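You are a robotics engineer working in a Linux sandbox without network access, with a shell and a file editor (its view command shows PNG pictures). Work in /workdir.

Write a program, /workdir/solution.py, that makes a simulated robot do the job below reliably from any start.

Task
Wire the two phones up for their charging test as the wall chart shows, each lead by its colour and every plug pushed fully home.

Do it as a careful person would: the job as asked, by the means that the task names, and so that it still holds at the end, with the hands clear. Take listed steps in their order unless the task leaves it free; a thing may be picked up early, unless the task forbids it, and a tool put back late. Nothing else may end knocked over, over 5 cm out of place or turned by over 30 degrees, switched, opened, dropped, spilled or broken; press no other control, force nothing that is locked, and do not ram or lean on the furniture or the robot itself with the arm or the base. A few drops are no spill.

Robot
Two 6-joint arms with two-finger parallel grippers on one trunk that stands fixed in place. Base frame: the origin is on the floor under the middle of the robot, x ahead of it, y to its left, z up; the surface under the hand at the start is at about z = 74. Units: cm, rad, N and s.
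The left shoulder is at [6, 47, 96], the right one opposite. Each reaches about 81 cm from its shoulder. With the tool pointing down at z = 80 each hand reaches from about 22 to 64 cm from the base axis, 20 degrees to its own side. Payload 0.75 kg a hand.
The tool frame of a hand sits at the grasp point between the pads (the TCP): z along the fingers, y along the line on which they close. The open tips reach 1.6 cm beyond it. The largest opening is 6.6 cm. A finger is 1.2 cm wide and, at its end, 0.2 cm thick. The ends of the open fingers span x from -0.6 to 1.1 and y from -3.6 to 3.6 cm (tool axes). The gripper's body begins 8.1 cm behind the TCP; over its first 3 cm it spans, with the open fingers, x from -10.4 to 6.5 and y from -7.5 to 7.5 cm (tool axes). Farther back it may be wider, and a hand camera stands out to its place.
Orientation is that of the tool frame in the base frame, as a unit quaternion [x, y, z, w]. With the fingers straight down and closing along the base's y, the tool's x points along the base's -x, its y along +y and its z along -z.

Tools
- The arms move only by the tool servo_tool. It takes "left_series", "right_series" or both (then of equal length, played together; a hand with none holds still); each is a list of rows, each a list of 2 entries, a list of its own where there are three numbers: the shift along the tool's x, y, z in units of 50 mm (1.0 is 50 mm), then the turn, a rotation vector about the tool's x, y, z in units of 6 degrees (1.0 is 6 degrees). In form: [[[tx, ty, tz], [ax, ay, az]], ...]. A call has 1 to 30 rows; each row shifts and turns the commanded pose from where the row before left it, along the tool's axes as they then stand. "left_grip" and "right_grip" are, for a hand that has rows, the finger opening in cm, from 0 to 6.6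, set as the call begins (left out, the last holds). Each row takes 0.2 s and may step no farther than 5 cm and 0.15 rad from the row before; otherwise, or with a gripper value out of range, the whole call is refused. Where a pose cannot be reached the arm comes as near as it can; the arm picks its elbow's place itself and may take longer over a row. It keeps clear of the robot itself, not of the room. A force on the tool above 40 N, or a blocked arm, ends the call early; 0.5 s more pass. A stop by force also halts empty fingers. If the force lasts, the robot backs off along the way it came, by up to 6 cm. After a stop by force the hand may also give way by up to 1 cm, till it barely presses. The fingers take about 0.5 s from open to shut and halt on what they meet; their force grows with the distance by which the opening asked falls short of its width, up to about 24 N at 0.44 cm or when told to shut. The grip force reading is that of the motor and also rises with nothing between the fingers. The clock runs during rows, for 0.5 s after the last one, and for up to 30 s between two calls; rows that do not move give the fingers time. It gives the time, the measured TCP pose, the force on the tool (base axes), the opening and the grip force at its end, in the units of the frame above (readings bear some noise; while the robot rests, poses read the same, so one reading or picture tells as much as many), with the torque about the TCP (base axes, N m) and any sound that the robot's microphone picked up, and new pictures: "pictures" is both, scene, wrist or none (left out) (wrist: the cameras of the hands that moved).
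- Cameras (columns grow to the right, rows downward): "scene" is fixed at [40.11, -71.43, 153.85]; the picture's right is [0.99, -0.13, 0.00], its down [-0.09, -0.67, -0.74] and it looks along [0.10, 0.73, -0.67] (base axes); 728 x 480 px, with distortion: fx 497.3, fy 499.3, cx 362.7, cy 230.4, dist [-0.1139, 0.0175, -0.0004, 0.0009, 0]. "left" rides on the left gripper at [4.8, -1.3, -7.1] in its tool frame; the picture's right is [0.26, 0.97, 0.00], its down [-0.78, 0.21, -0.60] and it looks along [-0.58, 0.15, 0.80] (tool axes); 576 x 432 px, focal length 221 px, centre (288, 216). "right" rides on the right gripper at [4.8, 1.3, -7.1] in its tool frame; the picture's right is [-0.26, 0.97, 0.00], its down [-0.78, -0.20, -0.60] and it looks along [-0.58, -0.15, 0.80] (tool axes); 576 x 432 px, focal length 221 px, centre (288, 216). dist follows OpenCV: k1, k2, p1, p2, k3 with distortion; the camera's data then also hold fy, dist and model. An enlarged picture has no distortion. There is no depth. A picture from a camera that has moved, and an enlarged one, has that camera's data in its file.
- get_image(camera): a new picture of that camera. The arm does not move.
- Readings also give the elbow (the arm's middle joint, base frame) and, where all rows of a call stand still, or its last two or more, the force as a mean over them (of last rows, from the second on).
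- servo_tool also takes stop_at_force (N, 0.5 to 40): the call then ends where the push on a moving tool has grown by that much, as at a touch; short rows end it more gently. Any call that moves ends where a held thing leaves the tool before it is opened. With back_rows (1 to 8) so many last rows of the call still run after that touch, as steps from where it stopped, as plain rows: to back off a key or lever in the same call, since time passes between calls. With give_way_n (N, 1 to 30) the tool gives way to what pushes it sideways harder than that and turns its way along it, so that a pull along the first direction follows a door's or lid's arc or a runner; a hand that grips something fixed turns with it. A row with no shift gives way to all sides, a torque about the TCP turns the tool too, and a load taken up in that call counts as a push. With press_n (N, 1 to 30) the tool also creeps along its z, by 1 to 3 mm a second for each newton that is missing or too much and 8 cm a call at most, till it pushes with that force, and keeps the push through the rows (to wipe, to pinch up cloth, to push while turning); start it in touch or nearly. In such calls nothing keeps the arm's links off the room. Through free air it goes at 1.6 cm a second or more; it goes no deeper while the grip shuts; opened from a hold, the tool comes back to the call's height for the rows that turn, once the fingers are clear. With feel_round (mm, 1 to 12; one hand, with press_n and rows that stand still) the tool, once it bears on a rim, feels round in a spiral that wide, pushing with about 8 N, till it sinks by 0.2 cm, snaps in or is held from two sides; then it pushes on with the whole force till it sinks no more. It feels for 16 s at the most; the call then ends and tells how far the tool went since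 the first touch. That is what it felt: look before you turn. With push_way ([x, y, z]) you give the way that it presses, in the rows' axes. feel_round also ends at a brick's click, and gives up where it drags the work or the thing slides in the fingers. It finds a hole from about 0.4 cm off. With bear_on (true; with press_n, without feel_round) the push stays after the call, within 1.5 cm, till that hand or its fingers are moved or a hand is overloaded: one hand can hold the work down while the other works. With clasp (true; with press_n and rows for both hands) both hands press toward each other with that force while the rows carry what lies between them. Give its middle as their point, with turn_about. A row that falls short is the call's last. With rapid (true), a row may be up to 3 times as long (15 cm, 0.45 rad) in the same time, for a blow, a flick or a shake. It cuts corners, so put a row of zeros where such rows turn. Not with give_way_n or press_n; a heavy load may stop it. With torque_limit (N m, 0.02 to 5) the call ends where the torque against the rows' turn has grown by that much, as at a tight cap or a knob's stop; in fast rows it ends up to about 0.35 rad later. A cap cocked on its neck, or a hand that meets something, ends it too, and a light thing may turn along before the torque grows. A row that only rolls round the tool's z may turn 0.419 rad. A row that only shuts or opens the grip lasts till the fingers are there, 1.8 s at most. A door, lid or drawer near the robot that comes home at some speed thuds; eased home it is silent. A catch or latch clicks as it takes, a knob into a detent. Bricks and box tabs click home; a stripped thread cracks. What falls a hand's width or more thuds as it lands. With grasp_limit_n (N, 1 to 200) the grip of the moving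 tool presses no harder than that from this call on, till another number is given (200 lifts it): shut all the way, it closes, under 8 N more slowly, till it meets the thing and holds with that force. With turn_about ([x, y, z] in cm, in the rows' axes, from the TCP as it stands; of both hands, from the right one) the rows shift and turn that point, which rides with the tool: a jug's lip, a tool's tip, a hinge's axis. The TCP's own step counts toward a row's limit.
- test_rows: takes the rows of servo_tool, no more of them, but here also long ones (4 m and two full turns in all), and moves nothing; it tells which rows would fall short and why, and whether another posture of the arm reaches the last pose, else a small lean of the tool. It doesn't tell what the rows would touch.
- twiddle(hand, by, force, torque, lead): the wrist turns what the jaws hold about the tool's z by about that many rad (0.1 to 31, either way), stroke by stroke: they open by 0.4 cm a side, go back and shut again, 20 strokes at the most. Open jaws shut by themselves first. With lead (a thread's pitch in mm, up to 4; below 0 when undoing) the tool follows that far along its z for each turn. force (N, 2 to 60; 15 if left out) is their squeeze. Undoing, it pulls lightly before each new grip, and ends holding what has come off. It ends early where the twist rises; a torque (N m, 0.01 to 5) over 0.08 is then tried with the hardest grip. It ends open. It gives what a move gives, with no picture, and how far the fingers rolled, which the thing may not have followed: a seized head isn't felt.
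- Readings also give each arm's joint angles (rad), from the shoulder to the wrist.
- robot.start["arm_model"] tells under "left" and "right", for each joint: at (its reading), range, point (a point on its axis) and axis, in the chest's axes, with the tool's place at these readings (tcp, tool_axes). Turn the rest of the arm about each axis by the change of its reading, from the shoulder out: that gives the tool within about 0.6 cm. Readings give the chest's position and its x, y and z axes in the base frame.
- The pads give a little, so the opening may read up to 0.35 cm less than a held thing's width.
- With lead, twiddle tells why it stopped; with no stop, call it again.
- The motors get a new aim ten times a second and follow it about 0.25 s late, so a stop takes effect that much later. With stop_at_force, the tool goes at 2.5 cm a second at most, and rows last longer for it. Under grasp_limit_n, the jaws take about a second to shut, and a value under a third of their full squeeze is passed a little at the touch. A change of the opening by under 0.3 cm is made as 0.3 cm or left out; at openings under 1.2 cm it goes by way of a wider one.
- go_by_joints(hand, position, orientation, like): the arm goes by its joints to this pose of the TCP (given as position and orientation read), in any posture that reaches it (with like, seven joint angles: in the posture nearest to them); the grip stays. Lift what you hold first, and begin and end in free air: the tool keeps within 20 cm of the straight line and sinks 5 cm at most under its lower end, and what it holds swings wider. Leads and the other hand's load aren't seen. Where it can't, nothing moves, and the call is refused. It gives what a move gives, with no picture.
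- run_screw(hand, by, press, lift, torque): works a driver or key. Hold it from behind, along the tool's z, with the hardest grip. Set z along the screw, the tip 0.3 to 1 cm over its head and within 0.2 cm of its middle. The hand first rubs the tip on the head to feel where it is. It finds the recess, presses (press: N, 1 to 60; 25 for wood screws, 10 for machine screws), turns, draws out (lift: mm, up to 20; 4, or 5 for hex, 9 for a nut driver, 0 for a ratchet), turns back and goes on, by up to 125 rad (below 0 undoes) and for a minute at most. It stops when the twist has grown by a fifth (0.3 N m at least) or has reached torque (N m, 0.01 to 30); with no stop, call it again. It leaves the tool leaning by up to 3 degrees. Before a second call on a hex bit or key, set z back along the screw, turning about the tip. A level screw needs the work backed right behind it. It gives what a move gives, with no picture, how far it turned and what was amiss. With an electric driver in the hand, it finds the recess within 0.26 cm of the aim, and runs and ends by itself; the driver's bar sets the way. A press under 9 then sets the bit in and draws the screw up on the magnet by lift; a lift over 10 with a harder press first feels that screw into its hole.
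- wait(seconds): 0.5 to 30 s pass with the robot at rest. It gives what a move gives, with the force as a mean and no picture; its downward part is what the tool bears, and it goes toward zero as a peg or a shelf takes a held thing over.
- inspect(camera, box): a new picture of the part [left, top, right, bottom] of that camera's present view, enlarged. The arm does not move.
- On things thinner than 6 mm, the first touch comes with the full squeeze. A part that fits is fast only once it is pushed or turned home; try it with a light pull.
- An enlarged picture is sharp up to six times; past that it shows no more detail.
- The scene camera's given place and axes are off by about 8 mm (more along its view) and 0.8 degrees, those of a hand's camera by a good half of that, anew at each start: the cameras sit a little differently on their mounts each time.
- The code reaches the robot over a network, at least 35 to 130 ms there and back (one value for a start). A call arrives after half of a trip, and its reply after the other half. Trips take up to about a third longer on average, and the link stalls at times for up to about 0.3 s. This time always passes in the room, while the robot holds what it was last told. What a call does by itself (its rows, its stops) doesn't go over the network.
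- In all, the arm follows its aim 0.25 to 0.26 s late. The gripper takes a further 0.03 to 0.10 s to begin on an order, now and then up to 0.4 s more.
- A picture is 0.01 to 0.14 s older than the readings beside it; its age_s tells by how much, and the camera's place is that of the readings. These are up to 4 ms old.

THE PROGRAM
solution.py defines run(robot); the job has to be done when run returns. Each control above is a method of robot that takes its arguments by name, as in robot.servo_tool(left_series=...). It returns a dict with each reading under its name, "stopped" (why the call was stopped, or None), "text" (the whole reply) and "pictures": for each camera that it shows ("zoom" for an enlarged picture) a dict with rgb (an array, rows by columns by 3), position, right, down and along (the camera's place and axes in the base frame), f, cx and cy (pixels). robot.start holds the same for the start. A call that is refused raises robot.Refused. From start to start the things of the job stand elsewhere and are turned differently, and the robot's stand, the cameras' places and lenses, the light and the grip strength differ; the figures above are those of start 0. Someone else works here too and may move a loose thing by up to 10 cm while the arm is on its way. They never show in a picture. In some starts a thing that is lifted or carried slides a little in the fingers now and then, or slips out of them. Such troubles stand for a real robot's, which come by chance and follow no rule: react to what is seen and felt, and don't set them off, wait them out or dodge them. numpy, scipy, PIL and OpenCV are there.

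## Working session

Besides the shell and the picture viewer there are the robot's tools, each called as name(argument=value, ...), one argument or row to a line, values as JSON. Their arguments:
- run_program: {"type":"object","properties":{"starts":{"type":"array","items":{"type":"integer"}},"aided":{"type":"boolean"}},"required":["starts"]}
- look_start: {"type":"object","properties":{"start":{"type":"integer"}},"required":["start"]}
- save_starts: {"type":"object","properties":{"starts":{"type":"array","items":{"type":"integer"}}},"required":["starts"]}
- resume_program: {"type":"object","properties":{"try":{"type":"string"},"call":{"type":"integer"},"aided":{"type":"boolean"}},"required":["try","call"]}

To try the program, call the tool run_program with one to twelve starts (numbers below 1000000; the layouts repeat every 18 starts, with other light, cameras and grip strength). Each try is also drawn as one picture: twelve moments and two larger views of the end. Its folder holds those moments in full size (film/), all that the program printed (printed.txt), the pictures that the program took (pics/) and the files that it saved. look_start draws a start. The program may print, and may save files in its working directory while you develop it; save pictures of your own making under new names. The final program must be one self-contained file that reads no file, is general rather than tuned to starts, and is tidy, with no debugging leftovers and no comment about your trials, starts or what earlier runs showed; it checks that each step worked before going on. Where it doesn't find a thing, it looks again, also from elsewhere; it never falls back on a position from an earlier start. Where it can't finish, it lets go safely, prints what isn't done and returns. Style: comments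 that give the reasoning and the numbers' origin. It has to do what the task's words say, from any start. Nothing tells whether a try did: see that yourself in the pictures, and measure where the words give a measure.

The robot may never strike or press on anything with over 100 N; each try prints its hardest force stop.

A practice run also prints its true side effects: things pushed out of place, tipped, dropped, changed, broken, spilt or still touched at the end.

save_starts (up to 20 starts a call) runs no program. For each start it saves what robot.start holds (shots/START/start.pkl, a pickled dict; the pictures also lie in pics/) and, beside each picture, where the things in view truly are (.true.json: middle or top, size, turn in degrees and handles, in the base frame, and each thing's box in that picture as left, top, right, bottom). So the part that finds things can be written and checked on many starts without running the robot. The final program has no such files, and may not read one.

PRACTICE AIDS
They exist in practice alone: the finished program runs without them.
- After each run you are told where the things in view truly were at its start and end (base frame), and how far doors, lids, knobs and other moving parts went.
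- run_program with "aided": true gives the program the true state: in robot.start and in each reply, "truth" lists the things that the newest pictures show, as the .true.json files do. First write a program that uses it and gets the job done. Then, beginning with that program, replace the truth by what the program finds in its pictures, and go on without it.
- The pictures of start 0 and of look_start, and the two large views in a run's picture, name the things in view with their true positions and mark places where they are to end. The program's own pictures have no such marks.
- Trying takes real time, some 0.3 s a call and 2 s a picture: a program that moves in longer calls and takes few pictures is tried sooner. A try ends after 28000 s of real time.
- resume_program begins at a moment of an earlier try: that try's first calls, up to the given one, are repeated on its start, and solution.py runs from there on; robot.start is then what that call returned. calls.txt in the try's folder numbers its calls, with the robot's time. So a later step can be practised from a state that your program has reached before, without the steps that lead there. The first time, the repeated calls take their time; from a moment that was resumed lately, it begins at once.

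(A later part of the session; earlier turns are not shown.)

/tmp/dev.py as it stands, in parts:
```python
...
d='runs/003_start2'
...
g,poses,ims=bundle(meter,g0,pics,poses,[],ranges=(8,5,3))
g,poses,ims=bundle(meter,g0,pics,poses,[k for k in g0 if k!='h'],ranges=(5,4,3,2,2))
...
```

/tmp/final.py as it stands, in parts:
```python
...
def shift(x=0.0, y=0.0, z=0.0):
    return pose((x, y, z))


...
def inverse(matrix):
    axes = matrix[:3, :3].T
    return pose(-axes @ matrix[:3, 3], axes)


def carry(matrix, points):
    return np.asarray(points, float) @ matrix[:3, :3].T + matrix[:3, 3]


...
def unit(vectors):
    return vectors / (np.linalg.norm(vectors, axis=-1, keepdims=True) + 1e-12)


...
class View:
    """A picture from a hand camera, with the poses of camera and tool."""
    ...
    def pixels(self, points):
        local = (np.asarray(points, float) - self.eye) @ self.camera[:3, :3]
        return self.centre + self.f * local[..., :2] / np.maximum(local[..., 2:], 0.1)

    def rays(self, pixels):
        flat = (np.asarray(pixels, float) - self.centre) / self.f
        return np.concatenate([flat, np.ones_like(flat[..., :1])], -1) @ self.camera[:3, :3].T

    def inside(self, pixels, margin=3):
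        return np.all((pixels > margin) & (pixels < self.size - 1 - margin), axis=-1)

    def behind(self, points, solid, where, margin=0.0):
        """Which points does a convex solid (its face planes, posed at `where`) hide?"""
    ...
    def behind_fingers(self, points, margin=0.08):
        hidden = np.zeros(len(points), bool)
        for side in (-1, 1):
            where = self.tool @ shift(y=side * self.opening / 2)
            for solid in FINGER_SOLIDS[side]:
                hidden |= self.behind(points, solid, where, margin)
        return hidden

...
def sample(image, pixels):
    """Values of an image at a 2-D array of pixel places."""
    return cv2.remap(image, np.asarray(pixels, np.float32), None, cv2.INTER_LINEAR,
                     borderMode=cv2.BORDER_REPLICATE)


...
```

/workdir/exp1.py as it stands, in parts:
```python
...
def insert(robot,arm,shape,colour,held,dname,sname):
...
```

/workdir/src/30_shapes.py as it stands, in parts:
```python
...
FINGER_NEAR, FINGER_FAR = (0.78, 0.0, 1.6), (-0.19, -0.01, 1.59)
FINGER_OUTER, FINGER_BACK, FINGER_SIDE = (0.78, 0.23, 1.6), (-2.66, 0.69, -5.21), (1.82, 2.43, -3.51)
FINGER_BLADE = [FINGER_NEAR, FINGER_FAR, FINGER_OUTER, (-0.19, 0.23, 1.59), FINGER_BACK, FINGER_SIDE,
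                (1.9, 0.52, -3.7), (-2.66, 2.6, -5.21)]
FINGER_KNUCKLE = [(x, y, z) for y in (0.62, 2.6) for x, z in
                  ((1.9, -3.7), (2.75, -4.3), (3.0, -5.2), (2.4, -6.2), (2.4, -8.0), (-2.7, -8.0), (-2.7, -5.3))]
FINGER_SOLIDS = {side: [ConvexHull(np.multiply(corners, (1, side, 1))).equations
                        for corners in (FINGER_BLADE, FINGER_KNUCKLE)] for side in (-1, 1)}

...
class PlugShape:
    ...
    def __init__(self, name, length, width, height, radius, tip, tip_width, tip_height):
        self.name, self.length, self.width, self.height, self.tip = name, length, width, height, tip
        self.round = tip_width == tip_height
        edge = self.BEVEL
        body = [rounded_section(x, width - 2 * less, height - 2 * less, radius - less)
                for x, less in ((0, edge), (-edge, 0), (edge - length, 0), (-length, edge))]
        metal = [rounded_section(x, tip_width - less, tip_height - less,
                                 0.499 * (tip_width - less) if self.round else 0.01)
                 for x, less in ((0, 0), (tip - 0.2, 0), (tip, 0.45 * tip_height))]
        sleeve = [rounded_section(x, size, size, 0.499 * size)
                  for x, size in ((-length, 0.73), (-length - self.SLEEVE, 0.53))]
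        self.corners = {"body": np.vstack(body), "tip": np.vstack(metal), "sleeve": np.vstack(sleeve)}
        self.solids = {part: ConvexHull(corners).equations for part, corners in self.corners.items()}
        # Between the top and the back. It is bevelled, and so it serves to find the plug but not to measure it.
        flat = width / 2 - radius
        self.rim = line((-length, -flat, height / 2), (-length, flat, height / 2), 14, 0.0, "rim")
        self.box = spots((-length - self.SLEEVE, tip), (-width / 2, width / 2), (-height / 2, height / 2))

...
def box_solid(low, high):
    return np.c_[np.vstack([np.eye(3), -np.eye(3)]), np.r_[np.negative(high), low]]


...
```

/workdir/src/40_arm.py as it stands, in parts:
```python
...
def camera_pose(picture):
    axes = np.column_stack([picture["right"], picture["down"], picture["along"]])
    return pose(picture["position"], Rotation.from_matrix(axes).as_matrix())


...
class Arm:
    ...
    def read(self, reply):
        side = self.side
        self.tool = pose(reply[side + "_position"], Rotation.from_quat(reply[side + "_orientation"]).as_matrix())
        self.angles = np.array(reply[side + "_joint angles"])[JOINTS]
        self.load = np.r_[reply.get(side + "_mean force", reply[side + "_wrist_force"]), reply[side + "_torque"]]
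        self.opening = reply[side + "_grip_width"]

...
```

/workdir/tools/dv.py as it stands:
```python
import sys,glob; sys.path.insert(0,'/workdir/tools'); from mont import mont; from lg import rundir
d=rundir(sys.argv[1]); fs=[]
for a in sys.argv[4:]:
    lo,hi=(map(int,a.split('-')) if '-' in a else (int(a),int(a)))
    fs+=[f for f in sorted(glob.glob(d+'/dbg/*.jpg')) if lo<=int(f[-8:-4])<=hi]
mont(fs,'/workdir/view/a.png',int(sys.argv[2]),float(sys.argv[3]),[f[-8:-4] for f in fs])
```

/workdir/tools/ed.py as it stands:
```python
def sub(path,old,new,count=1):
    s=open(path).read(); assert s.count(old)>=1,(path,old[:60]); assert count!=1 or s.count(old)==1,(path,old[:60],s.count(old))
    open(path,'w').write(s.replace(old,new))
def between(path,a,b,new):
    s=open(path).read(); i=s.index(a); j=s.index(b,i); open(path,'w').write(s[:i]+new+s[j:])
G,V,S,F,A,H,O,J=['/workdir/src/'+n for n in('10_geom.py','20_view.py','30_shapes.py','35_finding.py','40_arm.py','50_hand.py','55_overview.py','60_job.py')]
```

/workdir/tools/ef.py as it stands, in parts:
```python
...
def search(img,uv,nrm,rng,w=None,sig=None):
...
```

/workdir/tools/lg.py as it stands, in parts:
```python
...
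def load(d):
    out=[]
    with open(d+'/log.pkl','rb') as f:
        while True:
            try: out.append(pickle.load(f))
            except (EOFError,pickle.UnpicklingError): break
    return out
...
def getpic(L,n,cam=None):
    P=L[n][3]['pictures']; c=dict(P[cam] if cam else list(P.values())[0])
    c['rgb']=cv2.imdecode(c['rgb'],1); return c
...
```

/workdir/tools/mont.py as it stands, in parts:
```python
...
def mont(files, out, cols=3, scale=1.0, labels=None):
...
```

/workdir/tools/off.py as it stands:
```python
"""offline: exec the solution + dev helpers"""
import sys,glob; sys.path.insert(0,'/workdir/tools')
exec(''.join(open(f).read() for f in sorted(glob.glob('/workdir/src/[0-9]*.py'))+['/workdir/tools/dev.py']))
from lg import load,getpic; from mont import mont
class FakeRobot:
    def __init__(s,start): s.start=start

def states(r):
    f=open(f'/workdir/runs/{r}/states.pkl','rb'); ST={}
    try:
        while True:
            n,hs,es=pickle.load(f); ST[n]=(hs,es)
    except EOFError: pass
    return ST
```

View /workdir/view/a.png

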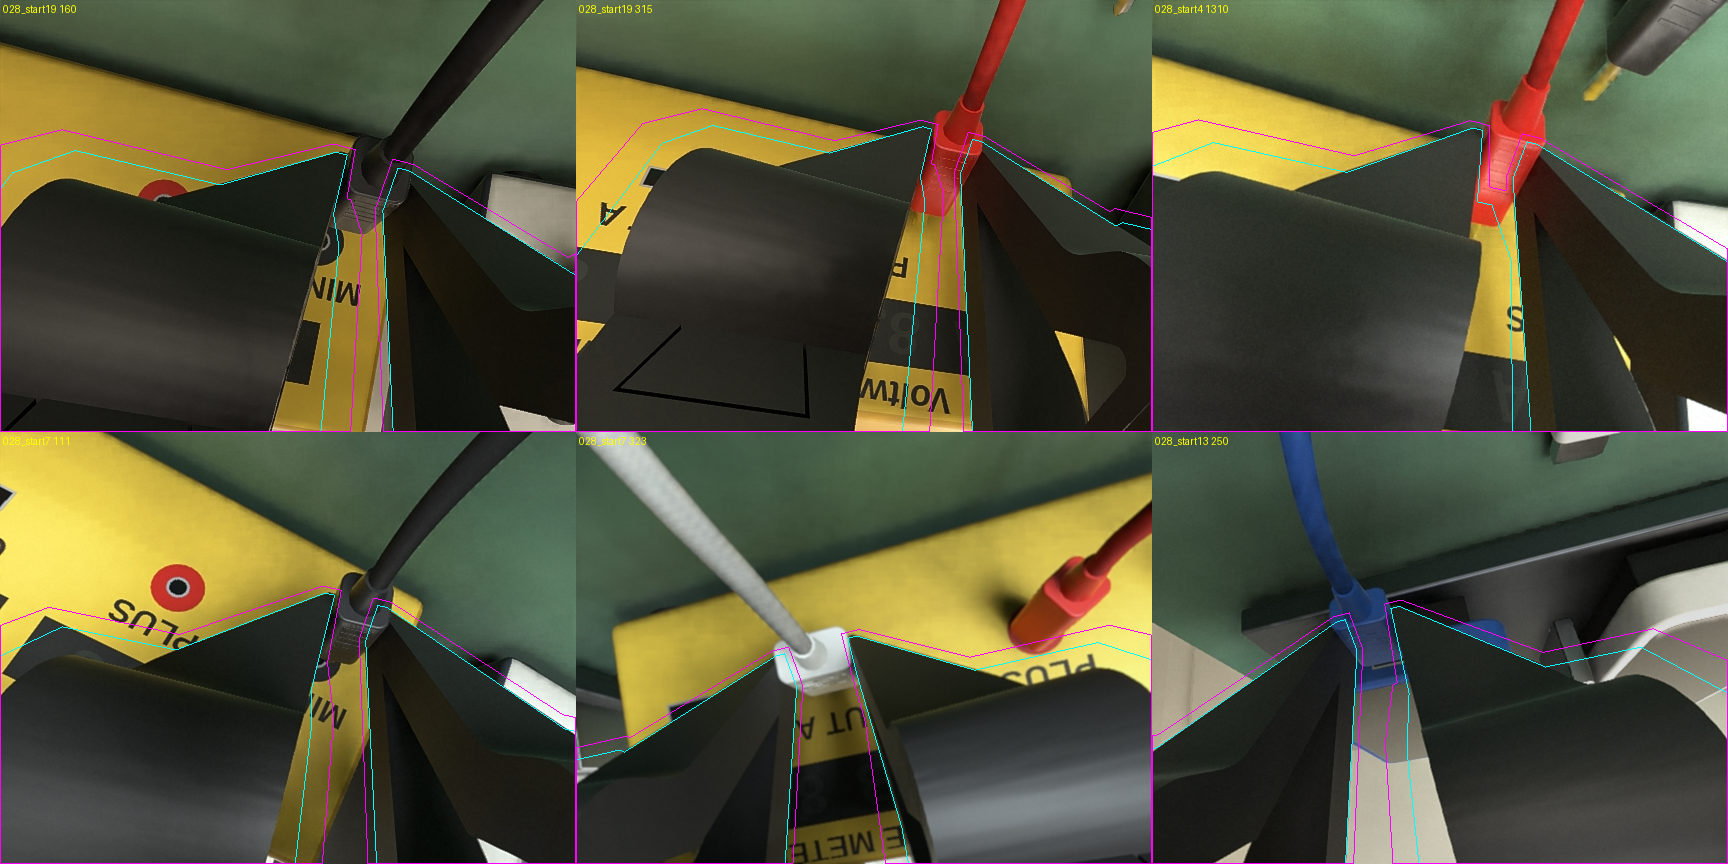

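```bash
cd /workdir && cat > /tmp/t6.py <<'EOF'
exec(open('/workdir/tools/off.py').read())
from scipy.optimize import minimize
DATA=[]
for r,k,ns in(('028_start19',0,(160,172,315,455,665)),('028_start4',0,(1310,)),('028_start7',0,(110,)),('028_start7',1,(322,440)),('028_start13',1,(355,)),('028_start13',0,(132,))):
    L=load('runs/'+r); ST=states(r)
    for n in ns:
        while not L[n][3]['pictures']: n+=1
        h=ST[n][0][k]; p=getpic(L,n); v=View(p,camera_pose(p)@inverse(h['told_mount']),h['mount'],h['opening'])
        c,rw=np.meshgrid(np.arange(0,576,3),np.arange(0,432,3)); px=np.c_[c.ravel(),rw.ravel()]; pts=v.eye+40*unit(v.rays(px))
        im=cv2.GaussianBlur(v.rgb,(0,0),1)[px[:,1],px[:,0]]
        yellow=(im[:,0]-im[:,2]>0.45*im[:,0])&(im[:,0]>50)&(im[:,1]>.6*im[:,0]); green=(im[:,1]>1.15*im[:,0])&(im[:,1]>60)
        dark=(im.max(1)<90)&(np.ptp(im,axis=1)<18)
        D=h['devices']['meter']; e=carry(inverse(D),v.eye); d=(pts-v.eye)@D[:3,:3]; hit=e+d*(-e[0]/d[:,:1])
        dark&=~((hit[:,2]>6.2)&(hit[:,2]<8.5))&(np.abs(hit[:,1])<10)&(hit[:,2]<9.4)
        if h['held'] is not None: dark&=~v.behind(pts,box_solid((-9,-.9,-.7),(1.6,.9,.7)),v.tool@h['held'])
        use=yellow|green|dark
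        DATA.append((v,p,carry(inverse(v.tool),v.eye),carry(inverse(v.tool),pts[use]),dark[use],f'{r} {n}'))
pickle.dump([(d[2],d[3],d[4]) for d in DATA],open('/tmp/fing.pkl','wb'))
def solids(q):
    cx,cz,r,y0,y1,bx,by,bz=q
    blade=[FINGER_NEAR,FINGER_FAR,FINGER_OUTER,(-0.19,0.23,1.59),FINGER_BACK,FINGER_SIDE,(bx,by,bz),(-2.66,2.6,-5.21)]
    a=np.radians(np.arange(-90,91,15)); prof=[(cx+r*np.cos(t),cz+r*np.sin(t)) for t in a]+[(-2.7,-8),(-2.7,-5.3)]
    kn=[(x,y,z) for y in(y0,y1) for x,z in prof]
    return {s:[np.unique(ConvexHull(np.multiply(c,(1,s,1))).equations.round(5),axis=0) for c in(blade,kn)] for s in(-1,1)}
def cost(q):
    S_=solids(q); tot=0
    for v,p,eye,pts,dark,_ in DATA:
        w=View.__new__(View); w.eye=eye; hid=np.zeros(len(pts),bool)
        for s in(-1,1):
            for so in S_[s]: hid|=w.behind(pts,so,shift(y=s*v.opening/2))
        tot+=np.sum(hid!=dark)
    return tot
q=np.array([1.8,-5.1,1.0,.72,2.6,1.82,.55,-3.51]); print(cost(q))
for step in(.2,.1,.05,.025):
    best=cost(q); imp=True
    while imp:
        imp=False
        for dq in list(np.eye(8))+[np.r_[1,0,-1,0,0,0,0,0],np.r_[0,1,-1,0,0,0,0,0],np.r_[1,1,-1,0,0,0,0,0]]:
            for sg in(1,-1):
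                c=cost(q+sg*step*dq)
                if c<best: best=c; q=q+sg*step*dq; imp=True
    print(step,best,q.round(3),flush=True)
FINGER_SOLIDS=solids(q); ims=[]
for v,p,*_ in DATA[:9]:
    c,rw=np.meshgrid(np.arange(576),np.arange(432)); pts=v.eye+40*unit(v.rays(np.c_[c.ravel(),rw.ravel()])); im=p['rgb'].copy()
    mask=v.behind_fingers(pts,0).reshape(432,576).astype('u1'); cv2.drawContours(im,cv2.findContours(mask,cv2.RETR_LIST,cv2.CHAIN_APPROX_NONE)[0],-1,(0,255,255),1); ims.append(im)
mont(ims,'view/a.png',3,1.0,[d[-1] for d in DATA[:9]])
EOF
timeout 570 python3 /tmp/t6.py
```

```text
13590
0.2 13518 [ 1.8  -5.1   1.    0.92  2.6   2.22  0.55 -3.51]
0.1 13377 [ 1.9  -5.1   0.9   0.82  2.6   2.12  0.65 -3.41]
0.05 13239 [ 1.65 -5.15  1.15  0.82  2.55  2.12  0.65 -3.41]
0.025 13195 [ 1.6  -5.17  1.2   0.8   2.55  2.12  0.65 -3.41]
```

View /workdir/view/a.png

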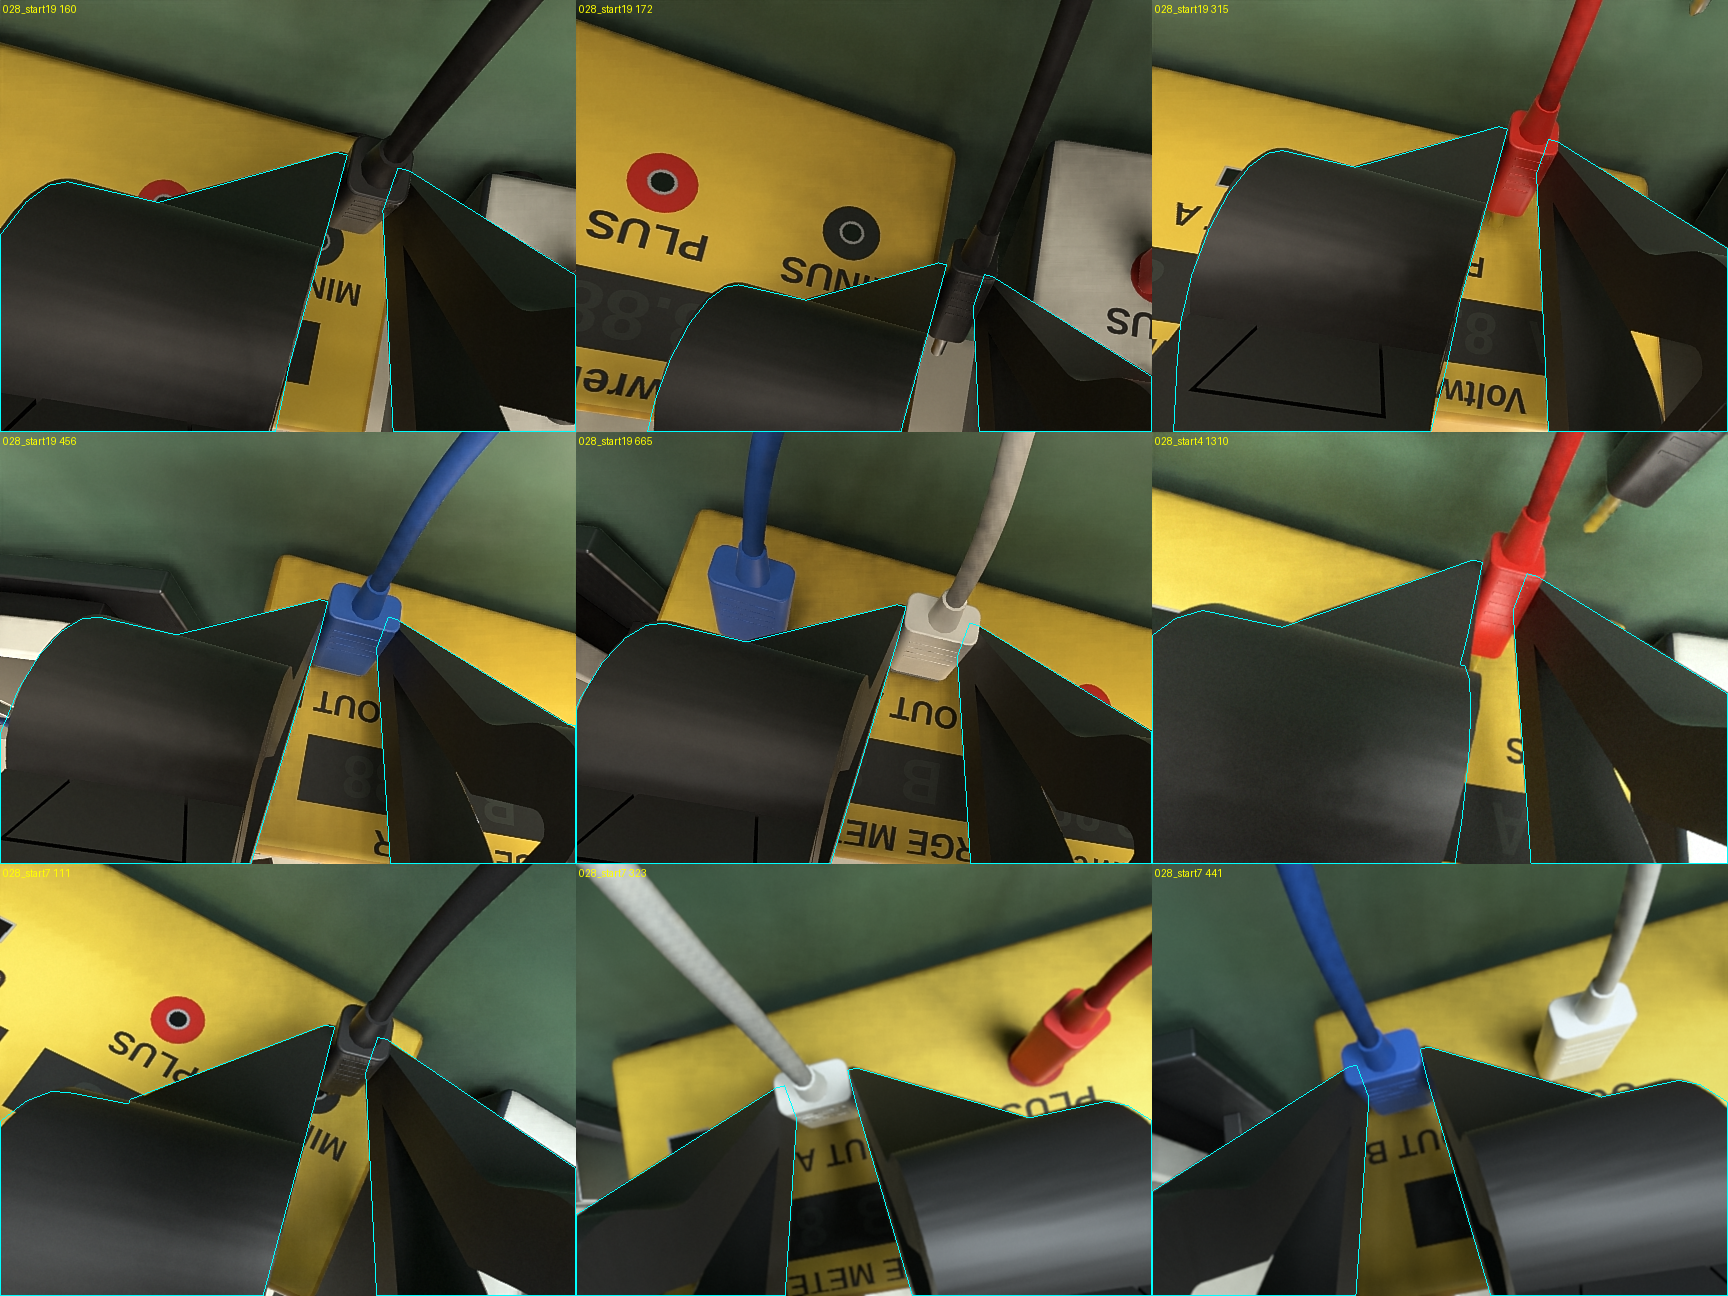

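```bash
cd /workdir && cat > /tmp/e5.py <<'EOF'
exec(open('/workdir/tools/ed.py').read())
between(S,'FINGER_BLADE = ','FINGER_SOLIDS =','''FINGER_BLADE = [FINGER_NEAR, FINGER_FAR, FINGER_OUTER, (-0.19, 0.23, 1.59), FINGER_BACK, FINGER_SIDE,
                (2.12, 0.65, -3.41), (-2.66, 2.6, -5.21)]
FINGER_KNUCKLE = [(x, y, z) for y in (0.78, 2.55) for x, z in
                  [(-2.7, -8.0), (-2.7, -5.3), *((1.6 + 1.23 * np.sin(angle), 1.23 * np.cos(angle) - 5.17)
                                                 for angle in np.linspace(0, np.pi, 9))]]
''')
sub(S,'''FINGER_SOLIDS = {side: [ConvexHull(np.multiply(corners, (1, side, 1))).equations
                        for corners in (FINGER_BLADE, FINGER_KNUCKLE)] for side in (-1, 1)}''','''

def hull(corners):
    """The face planes of a convex solid."""
    return np.unique(ConvexHull(corners).equations.round(6), axis=0)


FINGER_SOLIDS = {side: [hull(np.multiply(corners, (1, side, 1))) for corners in (FINGER_BLADE, FINGER_KNUCKLE)]
                 for side in (-1, 1)}''')
sub(S,'ConvexHull(corners).equations for part','hull(corners) for part')
EOF
python3 /tmp/e5.py; cat > /tmp/t7.py <<'EOF'
exec(open('/workdir/tools/off.py').read())
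import re
C=.02; out=[]
G={'meter':(np.arange(11,-11,-C),np.arange(10.2,-.3,-C)),'supply':(np.arange(7,-7,-C),np.arange(9,-.3,-C))}
ACC={d:[] for d in G}
for r in('028_start7','028_start13','028_start19','027_start0','027_start5'):
    L=load('runs/'+r); ST=states(r)
    for line in open(f'runs/{r}/notes.txt'):
        w=line.split()
        if len(w)<4 or w[2]!='tip': continue
        n=int(w[0]); k=int(w[1]=='R'); m=re.search(r'\(([\d.]+), (\d+)\)',line)
        if n not in ST or int(m[2])<70 or float(m[1])<.9: continue
        h=ST[n][0][k]; ch=[d for d in h['devices'] if not np.allclose(h['devices'][d],ST[n-1][0][k]['devices'][d])]
        if not ch or ch[0] not in G or len(ACC[ch[0]])>24: continue
        d=ch[0]; p=getpic(L,n); v=View(p,camera_pose(p)@inverse(h['told_mount']),h['mount'],h['opening'])
        y,z=np.meshgrid(*G[d]); pts=carry(h['devices'][d],np.dstack([0*y,y,z])); px=v.pixels(pts)
        im=sample(v.rgb,px).mean(2); sm=pts[::5,::5].reshape(-1,3)
        hid=v.behind_fingers(sm,.1)|v.behind(sm,box_solid((-9,-.9,-.7),(1.6,.9,.7)),v.tool@h['held'])
        hid=cv2.resize(hid.reshape(pts[::5,::5].shape[:2]).astype('u1'),im.shape[::-1])>0
        ok=v.inside(px)&~hid; im/=np.percentile(im[ok],75); im[~ok]=np.nan; ACC[d].append(im.astype('f2'))
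ims=[]
for d in G:
    m=np.nan_to_num(np.nanmedian(np.array(ACC[d],'f4'),0)); np.save(f'/tmp/ortho_{d}.npy',m); im=np.clip(m*200,0,255).astype('u1'); print(d,len(ACC[d]),im.shape)
    ims.append(np.pad(im,((0,0),(0,1100-im.shape[1]))))
cv2.imwrite('view/a.png',np.vstack(ims))
EOF
python3 /tmp/t7.py 2>&1 | grep -v -i warn
```

```text
  m=np.nan_to_num(np.nanmedian(np.array(ACC[d],'f4'),0)); np.save(f'/tmp/ortho_{d}.npy',m); im=np.clip(m*200,0,255).astype('u1'); print(d,len(ACC[d]),im.shape)
meter 25 (525, 1100)
supply 4 (465, 700)
```

View /workdir/view/a.png

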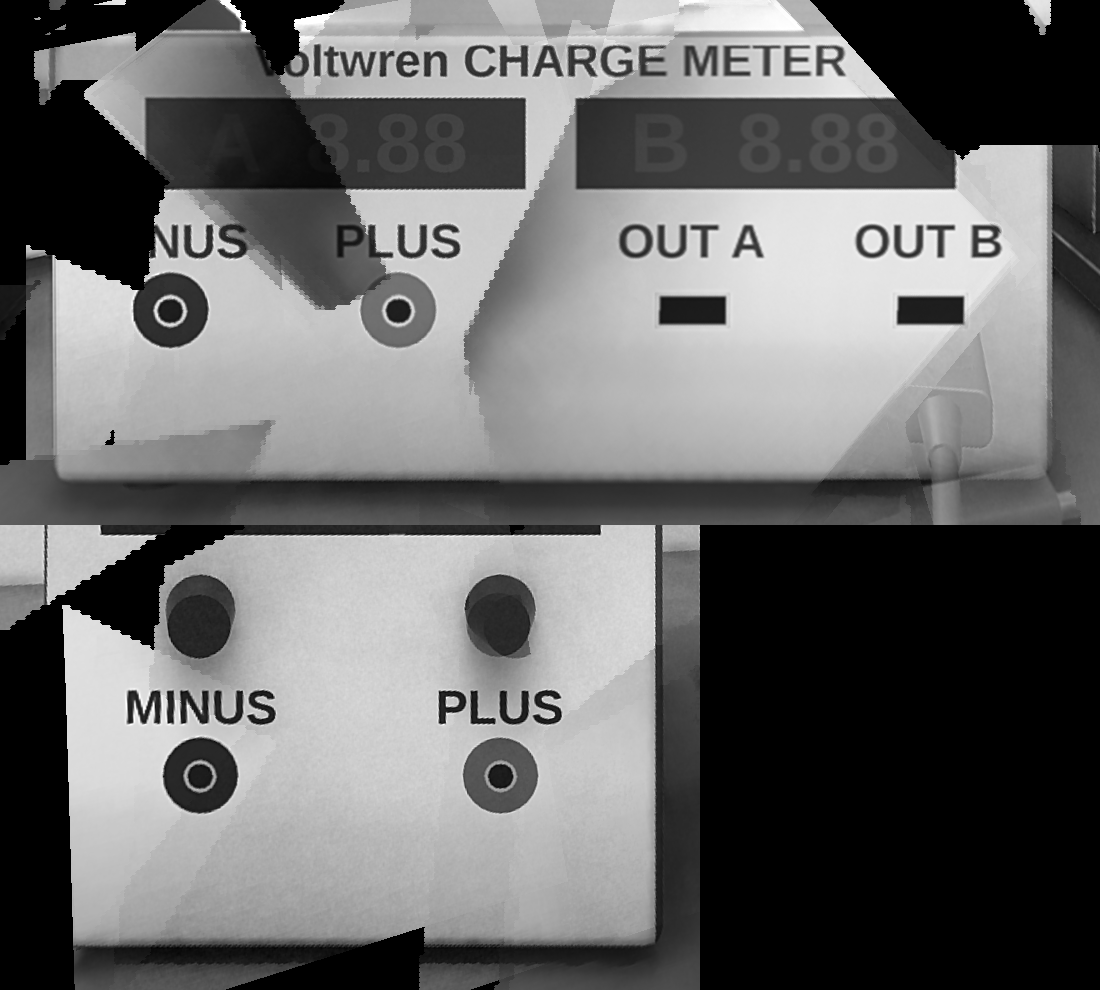

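```bash
cd /workdir && cat > /tmp/t8.py <<'EOF'
import numpy as np,cv2
C=.02
G={'meter':(np.arange(11,-11,-C),np.arange(10.2,-.3,-C)),'supply':(np.arange(7,-7,-C),np.arange(9,-.3,-C))}
SO={'supply':{'MINUS':3,'PLUS':-3},'meter':{'MINUS':7.6,'PLUS':3.04,'A':-2.85,'B':-7.6}}
tiles=[]
for d in G:
    m=np.load(f'/tmp/ortho_{d}.npy'); ys,zs=G[d]
    for n,y0 in SO[d].items():
        j=np.abs(ys-y0)<1.75; tiles.append(cv2.resize(m[np.abs(zs-5.4)<.5][:,j][:49,:173],None,fx=4,fy=4,interpolation=cv2.INTER_CUBIC))
        for z in(5.25,5.4,5.55):
            p=m[np.abs(zs-z)<.03][:,j].mean(0); y=ys[j]-y0; hi=np.percentile(p,80); lo=p[p>0].min(); t=p-(hi+lo)/2
            k=np.where(t[:-1]*t[1:]<0)[0]; e=y[k]-C*t[k]/(t[k]-t[k+1])
            if t[0]<0: e=e[1:]
            print(d,n,z,' '.join(f'{(a+b)/2:.2f}/{a-b:.2f}' for a,b in zip(e[::2],e[1::2])))
    for z in(1.5,2.5,3.5):
        p=m[np.abs(zs-z)<.2].mean(0); g=np.gradient(p); print(d,'sides',z,ys[np.argmax(g*(ys>5)*(p>0.2)*(np.roll(p,3)>.1))].round(2),ys[np.argmin(g*(ys<-5)*(np.roll(p,-3)>.05))].round(2))
    p=m[:,np.abs(ys+1)<1].mean(1); g=np.gradient(p); print('bottom',zs[np.argmin(g*(zs<2))])
cv2.imwrite('/workdir/view/a.png',np.clip(np.vstack([np.hstack(tiles[i:i+2]) for i in(0,2,4)])*200,0,255))
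EOF
python3 /tmp/t8.py
```

```text
meter MINUS 5.25 0.06/0.10 -0.08/0.11 -0.35/0.13 -0.77/0.13 -1.47/0.18
meter MINUS 5.4 0.15/0.11 -0.09/0.10 -0.34/0.12 -0.78/0.11 -1.26/0.41
meter MINUS 5.55 -0.09/0.10 -0.34/0.11 -0.78/0.11 -1.05/0.15 -1.45/0.15
meter PLUS 5.25 -0.06/0.13 -0.49/0.13 -1.16/0.12
meter PLUS 5.4 -0.06/0.12 -0.50/0.12 -0.95/0.34
meter PLUS 5.55 0.54/0.13 -0.06/0.12 -0.50/0.12 -0.76/0.12
meter A 5.25 1.38/0.16 0.91/0.15 0.63/0.14 0.21/0.14 -0.23/0.13 -1.10/0.49
meter A 5.4 1.40/0.15 0.88/0.14 0.64/0.14 0.20/0.12 -0.23/0.13 -0.97/0.11 -1.23/0.11
meter A 5.55 1.37/0.16 0.91/0.15 0.64/0.14 0.20/0.13 -0.23/0.13 -1.02/0.11 -1.19/0.10
meter B 5.25 1.40/0.14 0.93/0.14 0.65/0.13 0.23/0.13 -0.21/0.13 -0.89/0.12 -1.35/0.13
meter B 5.4 1.43/0.12 0.90/0.13 0.66/0.13 0.22/0.13 -0.21/0.12 -1.06/0.46
meter B 5.55 1.40/0.14 0.93/0.14 0.66/0.13 0.22/0.13 -0.21/0.12 -0.90/0.12 -1.31/0.13
meter sides 1.5 8.72 -9.94
meter sides 2.5 9.94 -9.94
meter sides 3.5 9.96 -9.94
bottom 0.6200000000002035
supply MINUS 5.25 1.40/0.10 1.19/0.09 1.07/0.09 0.86/0.10 0.60/0.13 0.34/0.12 0.05/0.12 -0.09/0.13 -0.35/0.15 -0.77/0.15 -1.43/0.15
supply MINUS 5.4 1.40/0.12 1.24/0.09 1.02/0.09 0.85/0.12 0.59/0.13 0.34/0.10 0.14/0.13 -0.10/0.12 -0.35/0.14 -0.78/0.13 -1.18/0.33
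supply MINUS 5.55 1.35/0.23 0.91/0.22 0.60/0.13 0.28/0.24 -0.10/0.13 -0.34/0.14 -0.78/0.14 -1.03/0.12 -1.40/0.12
supply PLUS 5.25 1.16/0.14 0.52/0.14 -0.06/0.14 -0.48/0.14 -1.15/0.13
supply PLUS 5.4 1.16/0.14 0.78/0.15 0.52/0.15 -0.06/0.14 -0.49/0.14 -0.89/0.36
supply PLUS 5.55 1.16/0.14 0.77/0.16 0.52/0.15 -0.06/0.14 -0.49/0.14 -0.75/0.15 -1.12/0.10
supply sides 1.5 5.5 -6.1
supply sides 2.5 5.54 -6.1
supply sides 3.5 5.02 -6.1
bottom 0.6200000000001786[ WARN:0@0.039] global loadsave.cpp:1063 imwrite_ Unsupported depth image for selected encoder is fallbacked to CV_8U.
```

```bash
cd /workdir && for r in 027_start1 028_start4 028_start7 028_start19 028_start13; do echo $r; grep ' R above' runs/$r/notes.txt | head -4 | cut -c1-100; done; python3 tools/dv.py 28.7 2 1.0 140 $(grep ' R above' runs/028_start7/notes.txt | head -1 | cut -d' ' -f1) 8 3 6
```

```text
027_start1
105 R above holder [-0.54  0.24 -0.35] [ 0.4  0.7 -0.2] 0.74 120
105 R above meter [-0.96  0.04 -0.09] [0.4 0.9 0.4] 1.0 36
157 R above holder [-0.52  0.21 -0.37] [ 0.5  0.6 -0.1] 0.72 119
157 R above meter [0.36 1.26 0.98] [-0.4  2.2 -0.2] 0.48 14
028_start4
81 R above holder [ 0.25  1.2  -0.31] [ 2.5 -0.5  1.2] 0.66 133
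81 R above meter [-0.78  0.41  2.1 ] [-0.1  0.  -3.8] 1.0 1
112 R above holder [ 0.36  1.17 -0.47] [ 2.5 -0.8  1.3] 0.67 134
112 R above meter [-0.75  0.3   2.1 ] [ 0.1 -0.  -4.2] 1.0 1
028_start7
141 R above holder [0.9  0.66 1.53] [ 0.3 -1.   0.3] 0.7 137
141 R above meter [1.24 0.53 0.69] [-0.9 -1.  -1.8] 1.0 41
289 R above holder [0.92 0.66 1.48] [ 0.  -1.1  0.2] 0.69 135
289 R above meter [1.27 0.56 0.71] [-0.8 -1.2 -2. ] 1.0 43
028_start19
199 R above holder [-0.2   0.2  -0.98] [ 1.1 -0.4  0.4] 0.67 135
199 R above meter [0. 0. 0.] [0. 0. 0.] 0.0 0
262 R above holder [-0.32  0.26 -0.92] [ 0.8 -0.3  0.1] 0.63 127
262 R above meter [0. 0. 0.] [0. 0. 0.] 0.0 0
028_start13
200 R above holder [-0.42 -0.72 -1.75] [ 0.5 -0.5 -0.4] 0.78 157
200 R above meter [-1.15 -0.74 -0.63] [ 0.2  1.3 -0.5] 0.88 142
225 R above holder [-0.44 -0.7  -1.6 ] [ 1.1 -0.  -0.2] 0.78 155
225 R above meter [-1.69 -1.35  3.05] [ 2.3 -0.7 -4.3] 0.69 65
```

View /workdir/view/a.png

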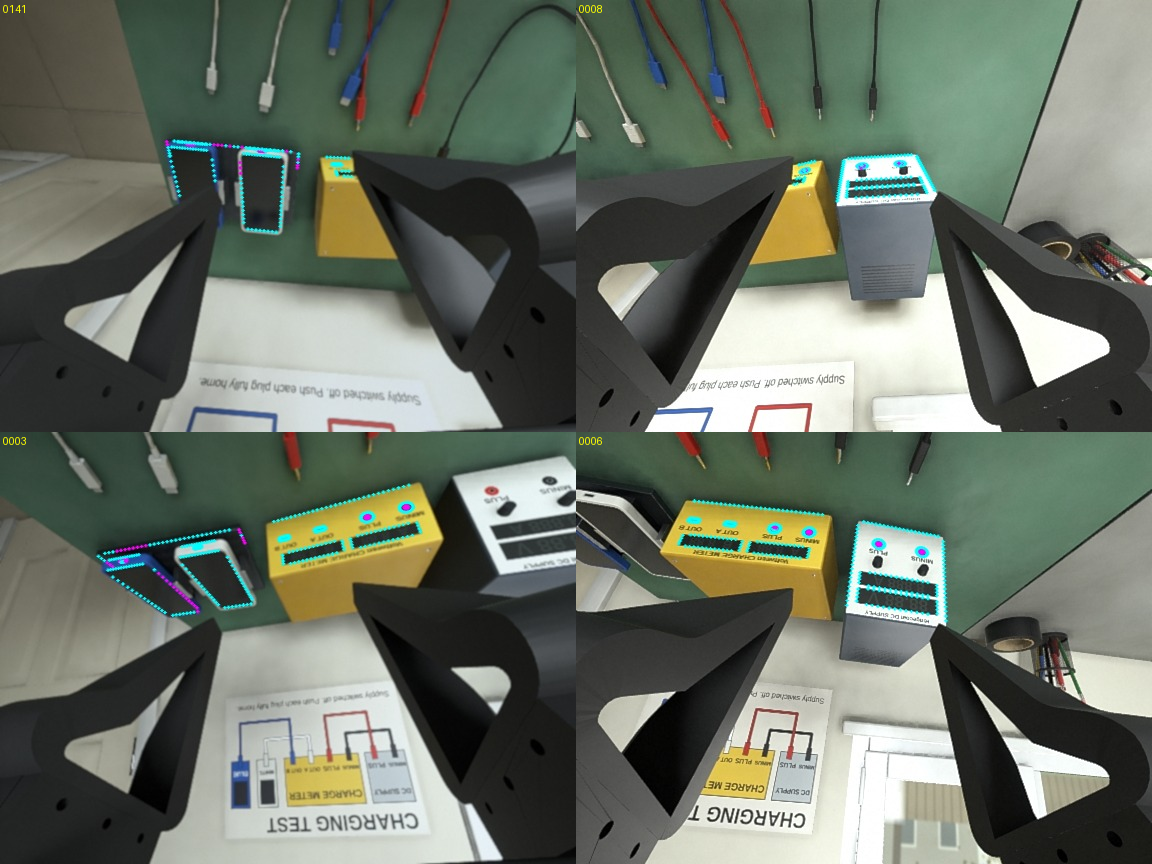

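```bash
cd /workdir && python3 - <<'EOF'
import sys; sys.path.insert(0,'tools')
from lg import *
L=load('runs/028_start13')
for n in range(26,33): print(n,L[n][1],L[n][3].get('right_grip_width'),L[n][3].get('right_grip_force'))
EOF
awk '$1>=716 && $1<=735 || /\[7[23].\]/' runs/028_start4/notes.txt | grep -v loose | cut -c1-150; python3 tools/tw.py 28.4 'usb' 0.25 700 740; python3 tools/lg.py 28.4 3 0.85 711 718 720 722 724 726 736
```

```text
26 inspect None None
27 servo_tool 1.77 32.8
28 servo_tool 1.77 32.9
29 servo_tool 1.77 33.2
30 servo_tool 1.75 33.5
31 servo_tool 1.75 33.4
32 servo_tool 4.14 0.1
716 R OPTIONS [('white', 'meter', 0), ('white', 'holder', 6)]
716 R PLAN white wide USB plug into meter OUT A 0.0 None 0 0 0.89
716 R ASIDE white wide USB plug into meter OUT A [ 42.2  -13.13  74.48] [ 0.   0.  13.4] [36.    1.   74.48] [0.  0.  6.4] 64
718 R plug [ 42.49 -12.55  74.58] [-2.2 -0.2 13.8] off [0.29 0.58 0.1 ] 0.9 87
720 R plug [ 42.63 -12.44  74.59] [-2.1 -0.3 13.7] off [0.14 0.11 0.01] 0.86 83
720 R take [0.8  0.62 3.73] [0.79 0.61 3.79] [ 1.8 -1.6  0.1] [1.06 0.9  1.91]
722 R plug [ 42.72 -11.93  74.48] [-2.  -0.7  9.6] off [ 0.09  0.51 -0.11] 0.82 72
722 R take [-0.66 -0.72  0.14] [-0.66 -0.58  0.11] [-0.6  1.   4.4] [-10.49 -10.5   15.77]
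724 R plug [ 42.83 -12.85  74.54] [-2.2 -0.9  8.5] off [ 0.11 -0.92  0.06] 0.86 76
724 R take [0.16 0.71 0.09] [0.16 0.74 0.07] [0.1 0.4 0.9] [-7.92 -8.97 11.9 ]
726 R plug [ 42.83 -12.42  74.57] [-2.7 -1.3  9. ] off [0.   0.43 0.03] 0.79 71
726 R take [ 0.05 -0.41  0.09] [ 0.05 -0.43  0.09] [ 0.5  0.2 -0.4] [-2.07 -4.45  5.11]
   [730] ['heard: pop']
730 R RESYNC [-0.14 -1.26 -1.66]
721 white wide 0 41.1 -11.8 74.5 h 7 t 90
723 white wide 0 41.1 -12.7 74.5 h 6 t 90
725 blue small 0 56.1 -19.4 77.9 h 2 t 92
725 white wide 0 41.3 -12.3 74.5 h 6 t 90
727 blue small 0 56.1 -19.2 77.9 h -3 t 94
727 white wide 0 41.5 -12.6 74.6 h 6 t 89
729 blue small 0 56.0 -18.9 77.9 h -12 t 94
729 white wide 0 40.0 -14.3 77.1 h 4 t 89
730 blue small 0 47.1 -7.1 75.1 h -55 t 63
730 white wide 0 34.8 1.7 81.6 h 3 t 89
730 white smal 0 40.4 -22.0 74.4 h -31 t 90
731 blue small 0 48.6 -7.3 74.6 h -40 t 90
731 white wide 0 34.5 1.3 75.0 h 3 t 88
732 blue small 0 48.6 -7.2 74.4 h -24 t 90
732 white wide 0 34.8 2.4 74.5 h 35 t 90
733 blue small 0 48.4 -7.2 74.4 h -21 t 90
```

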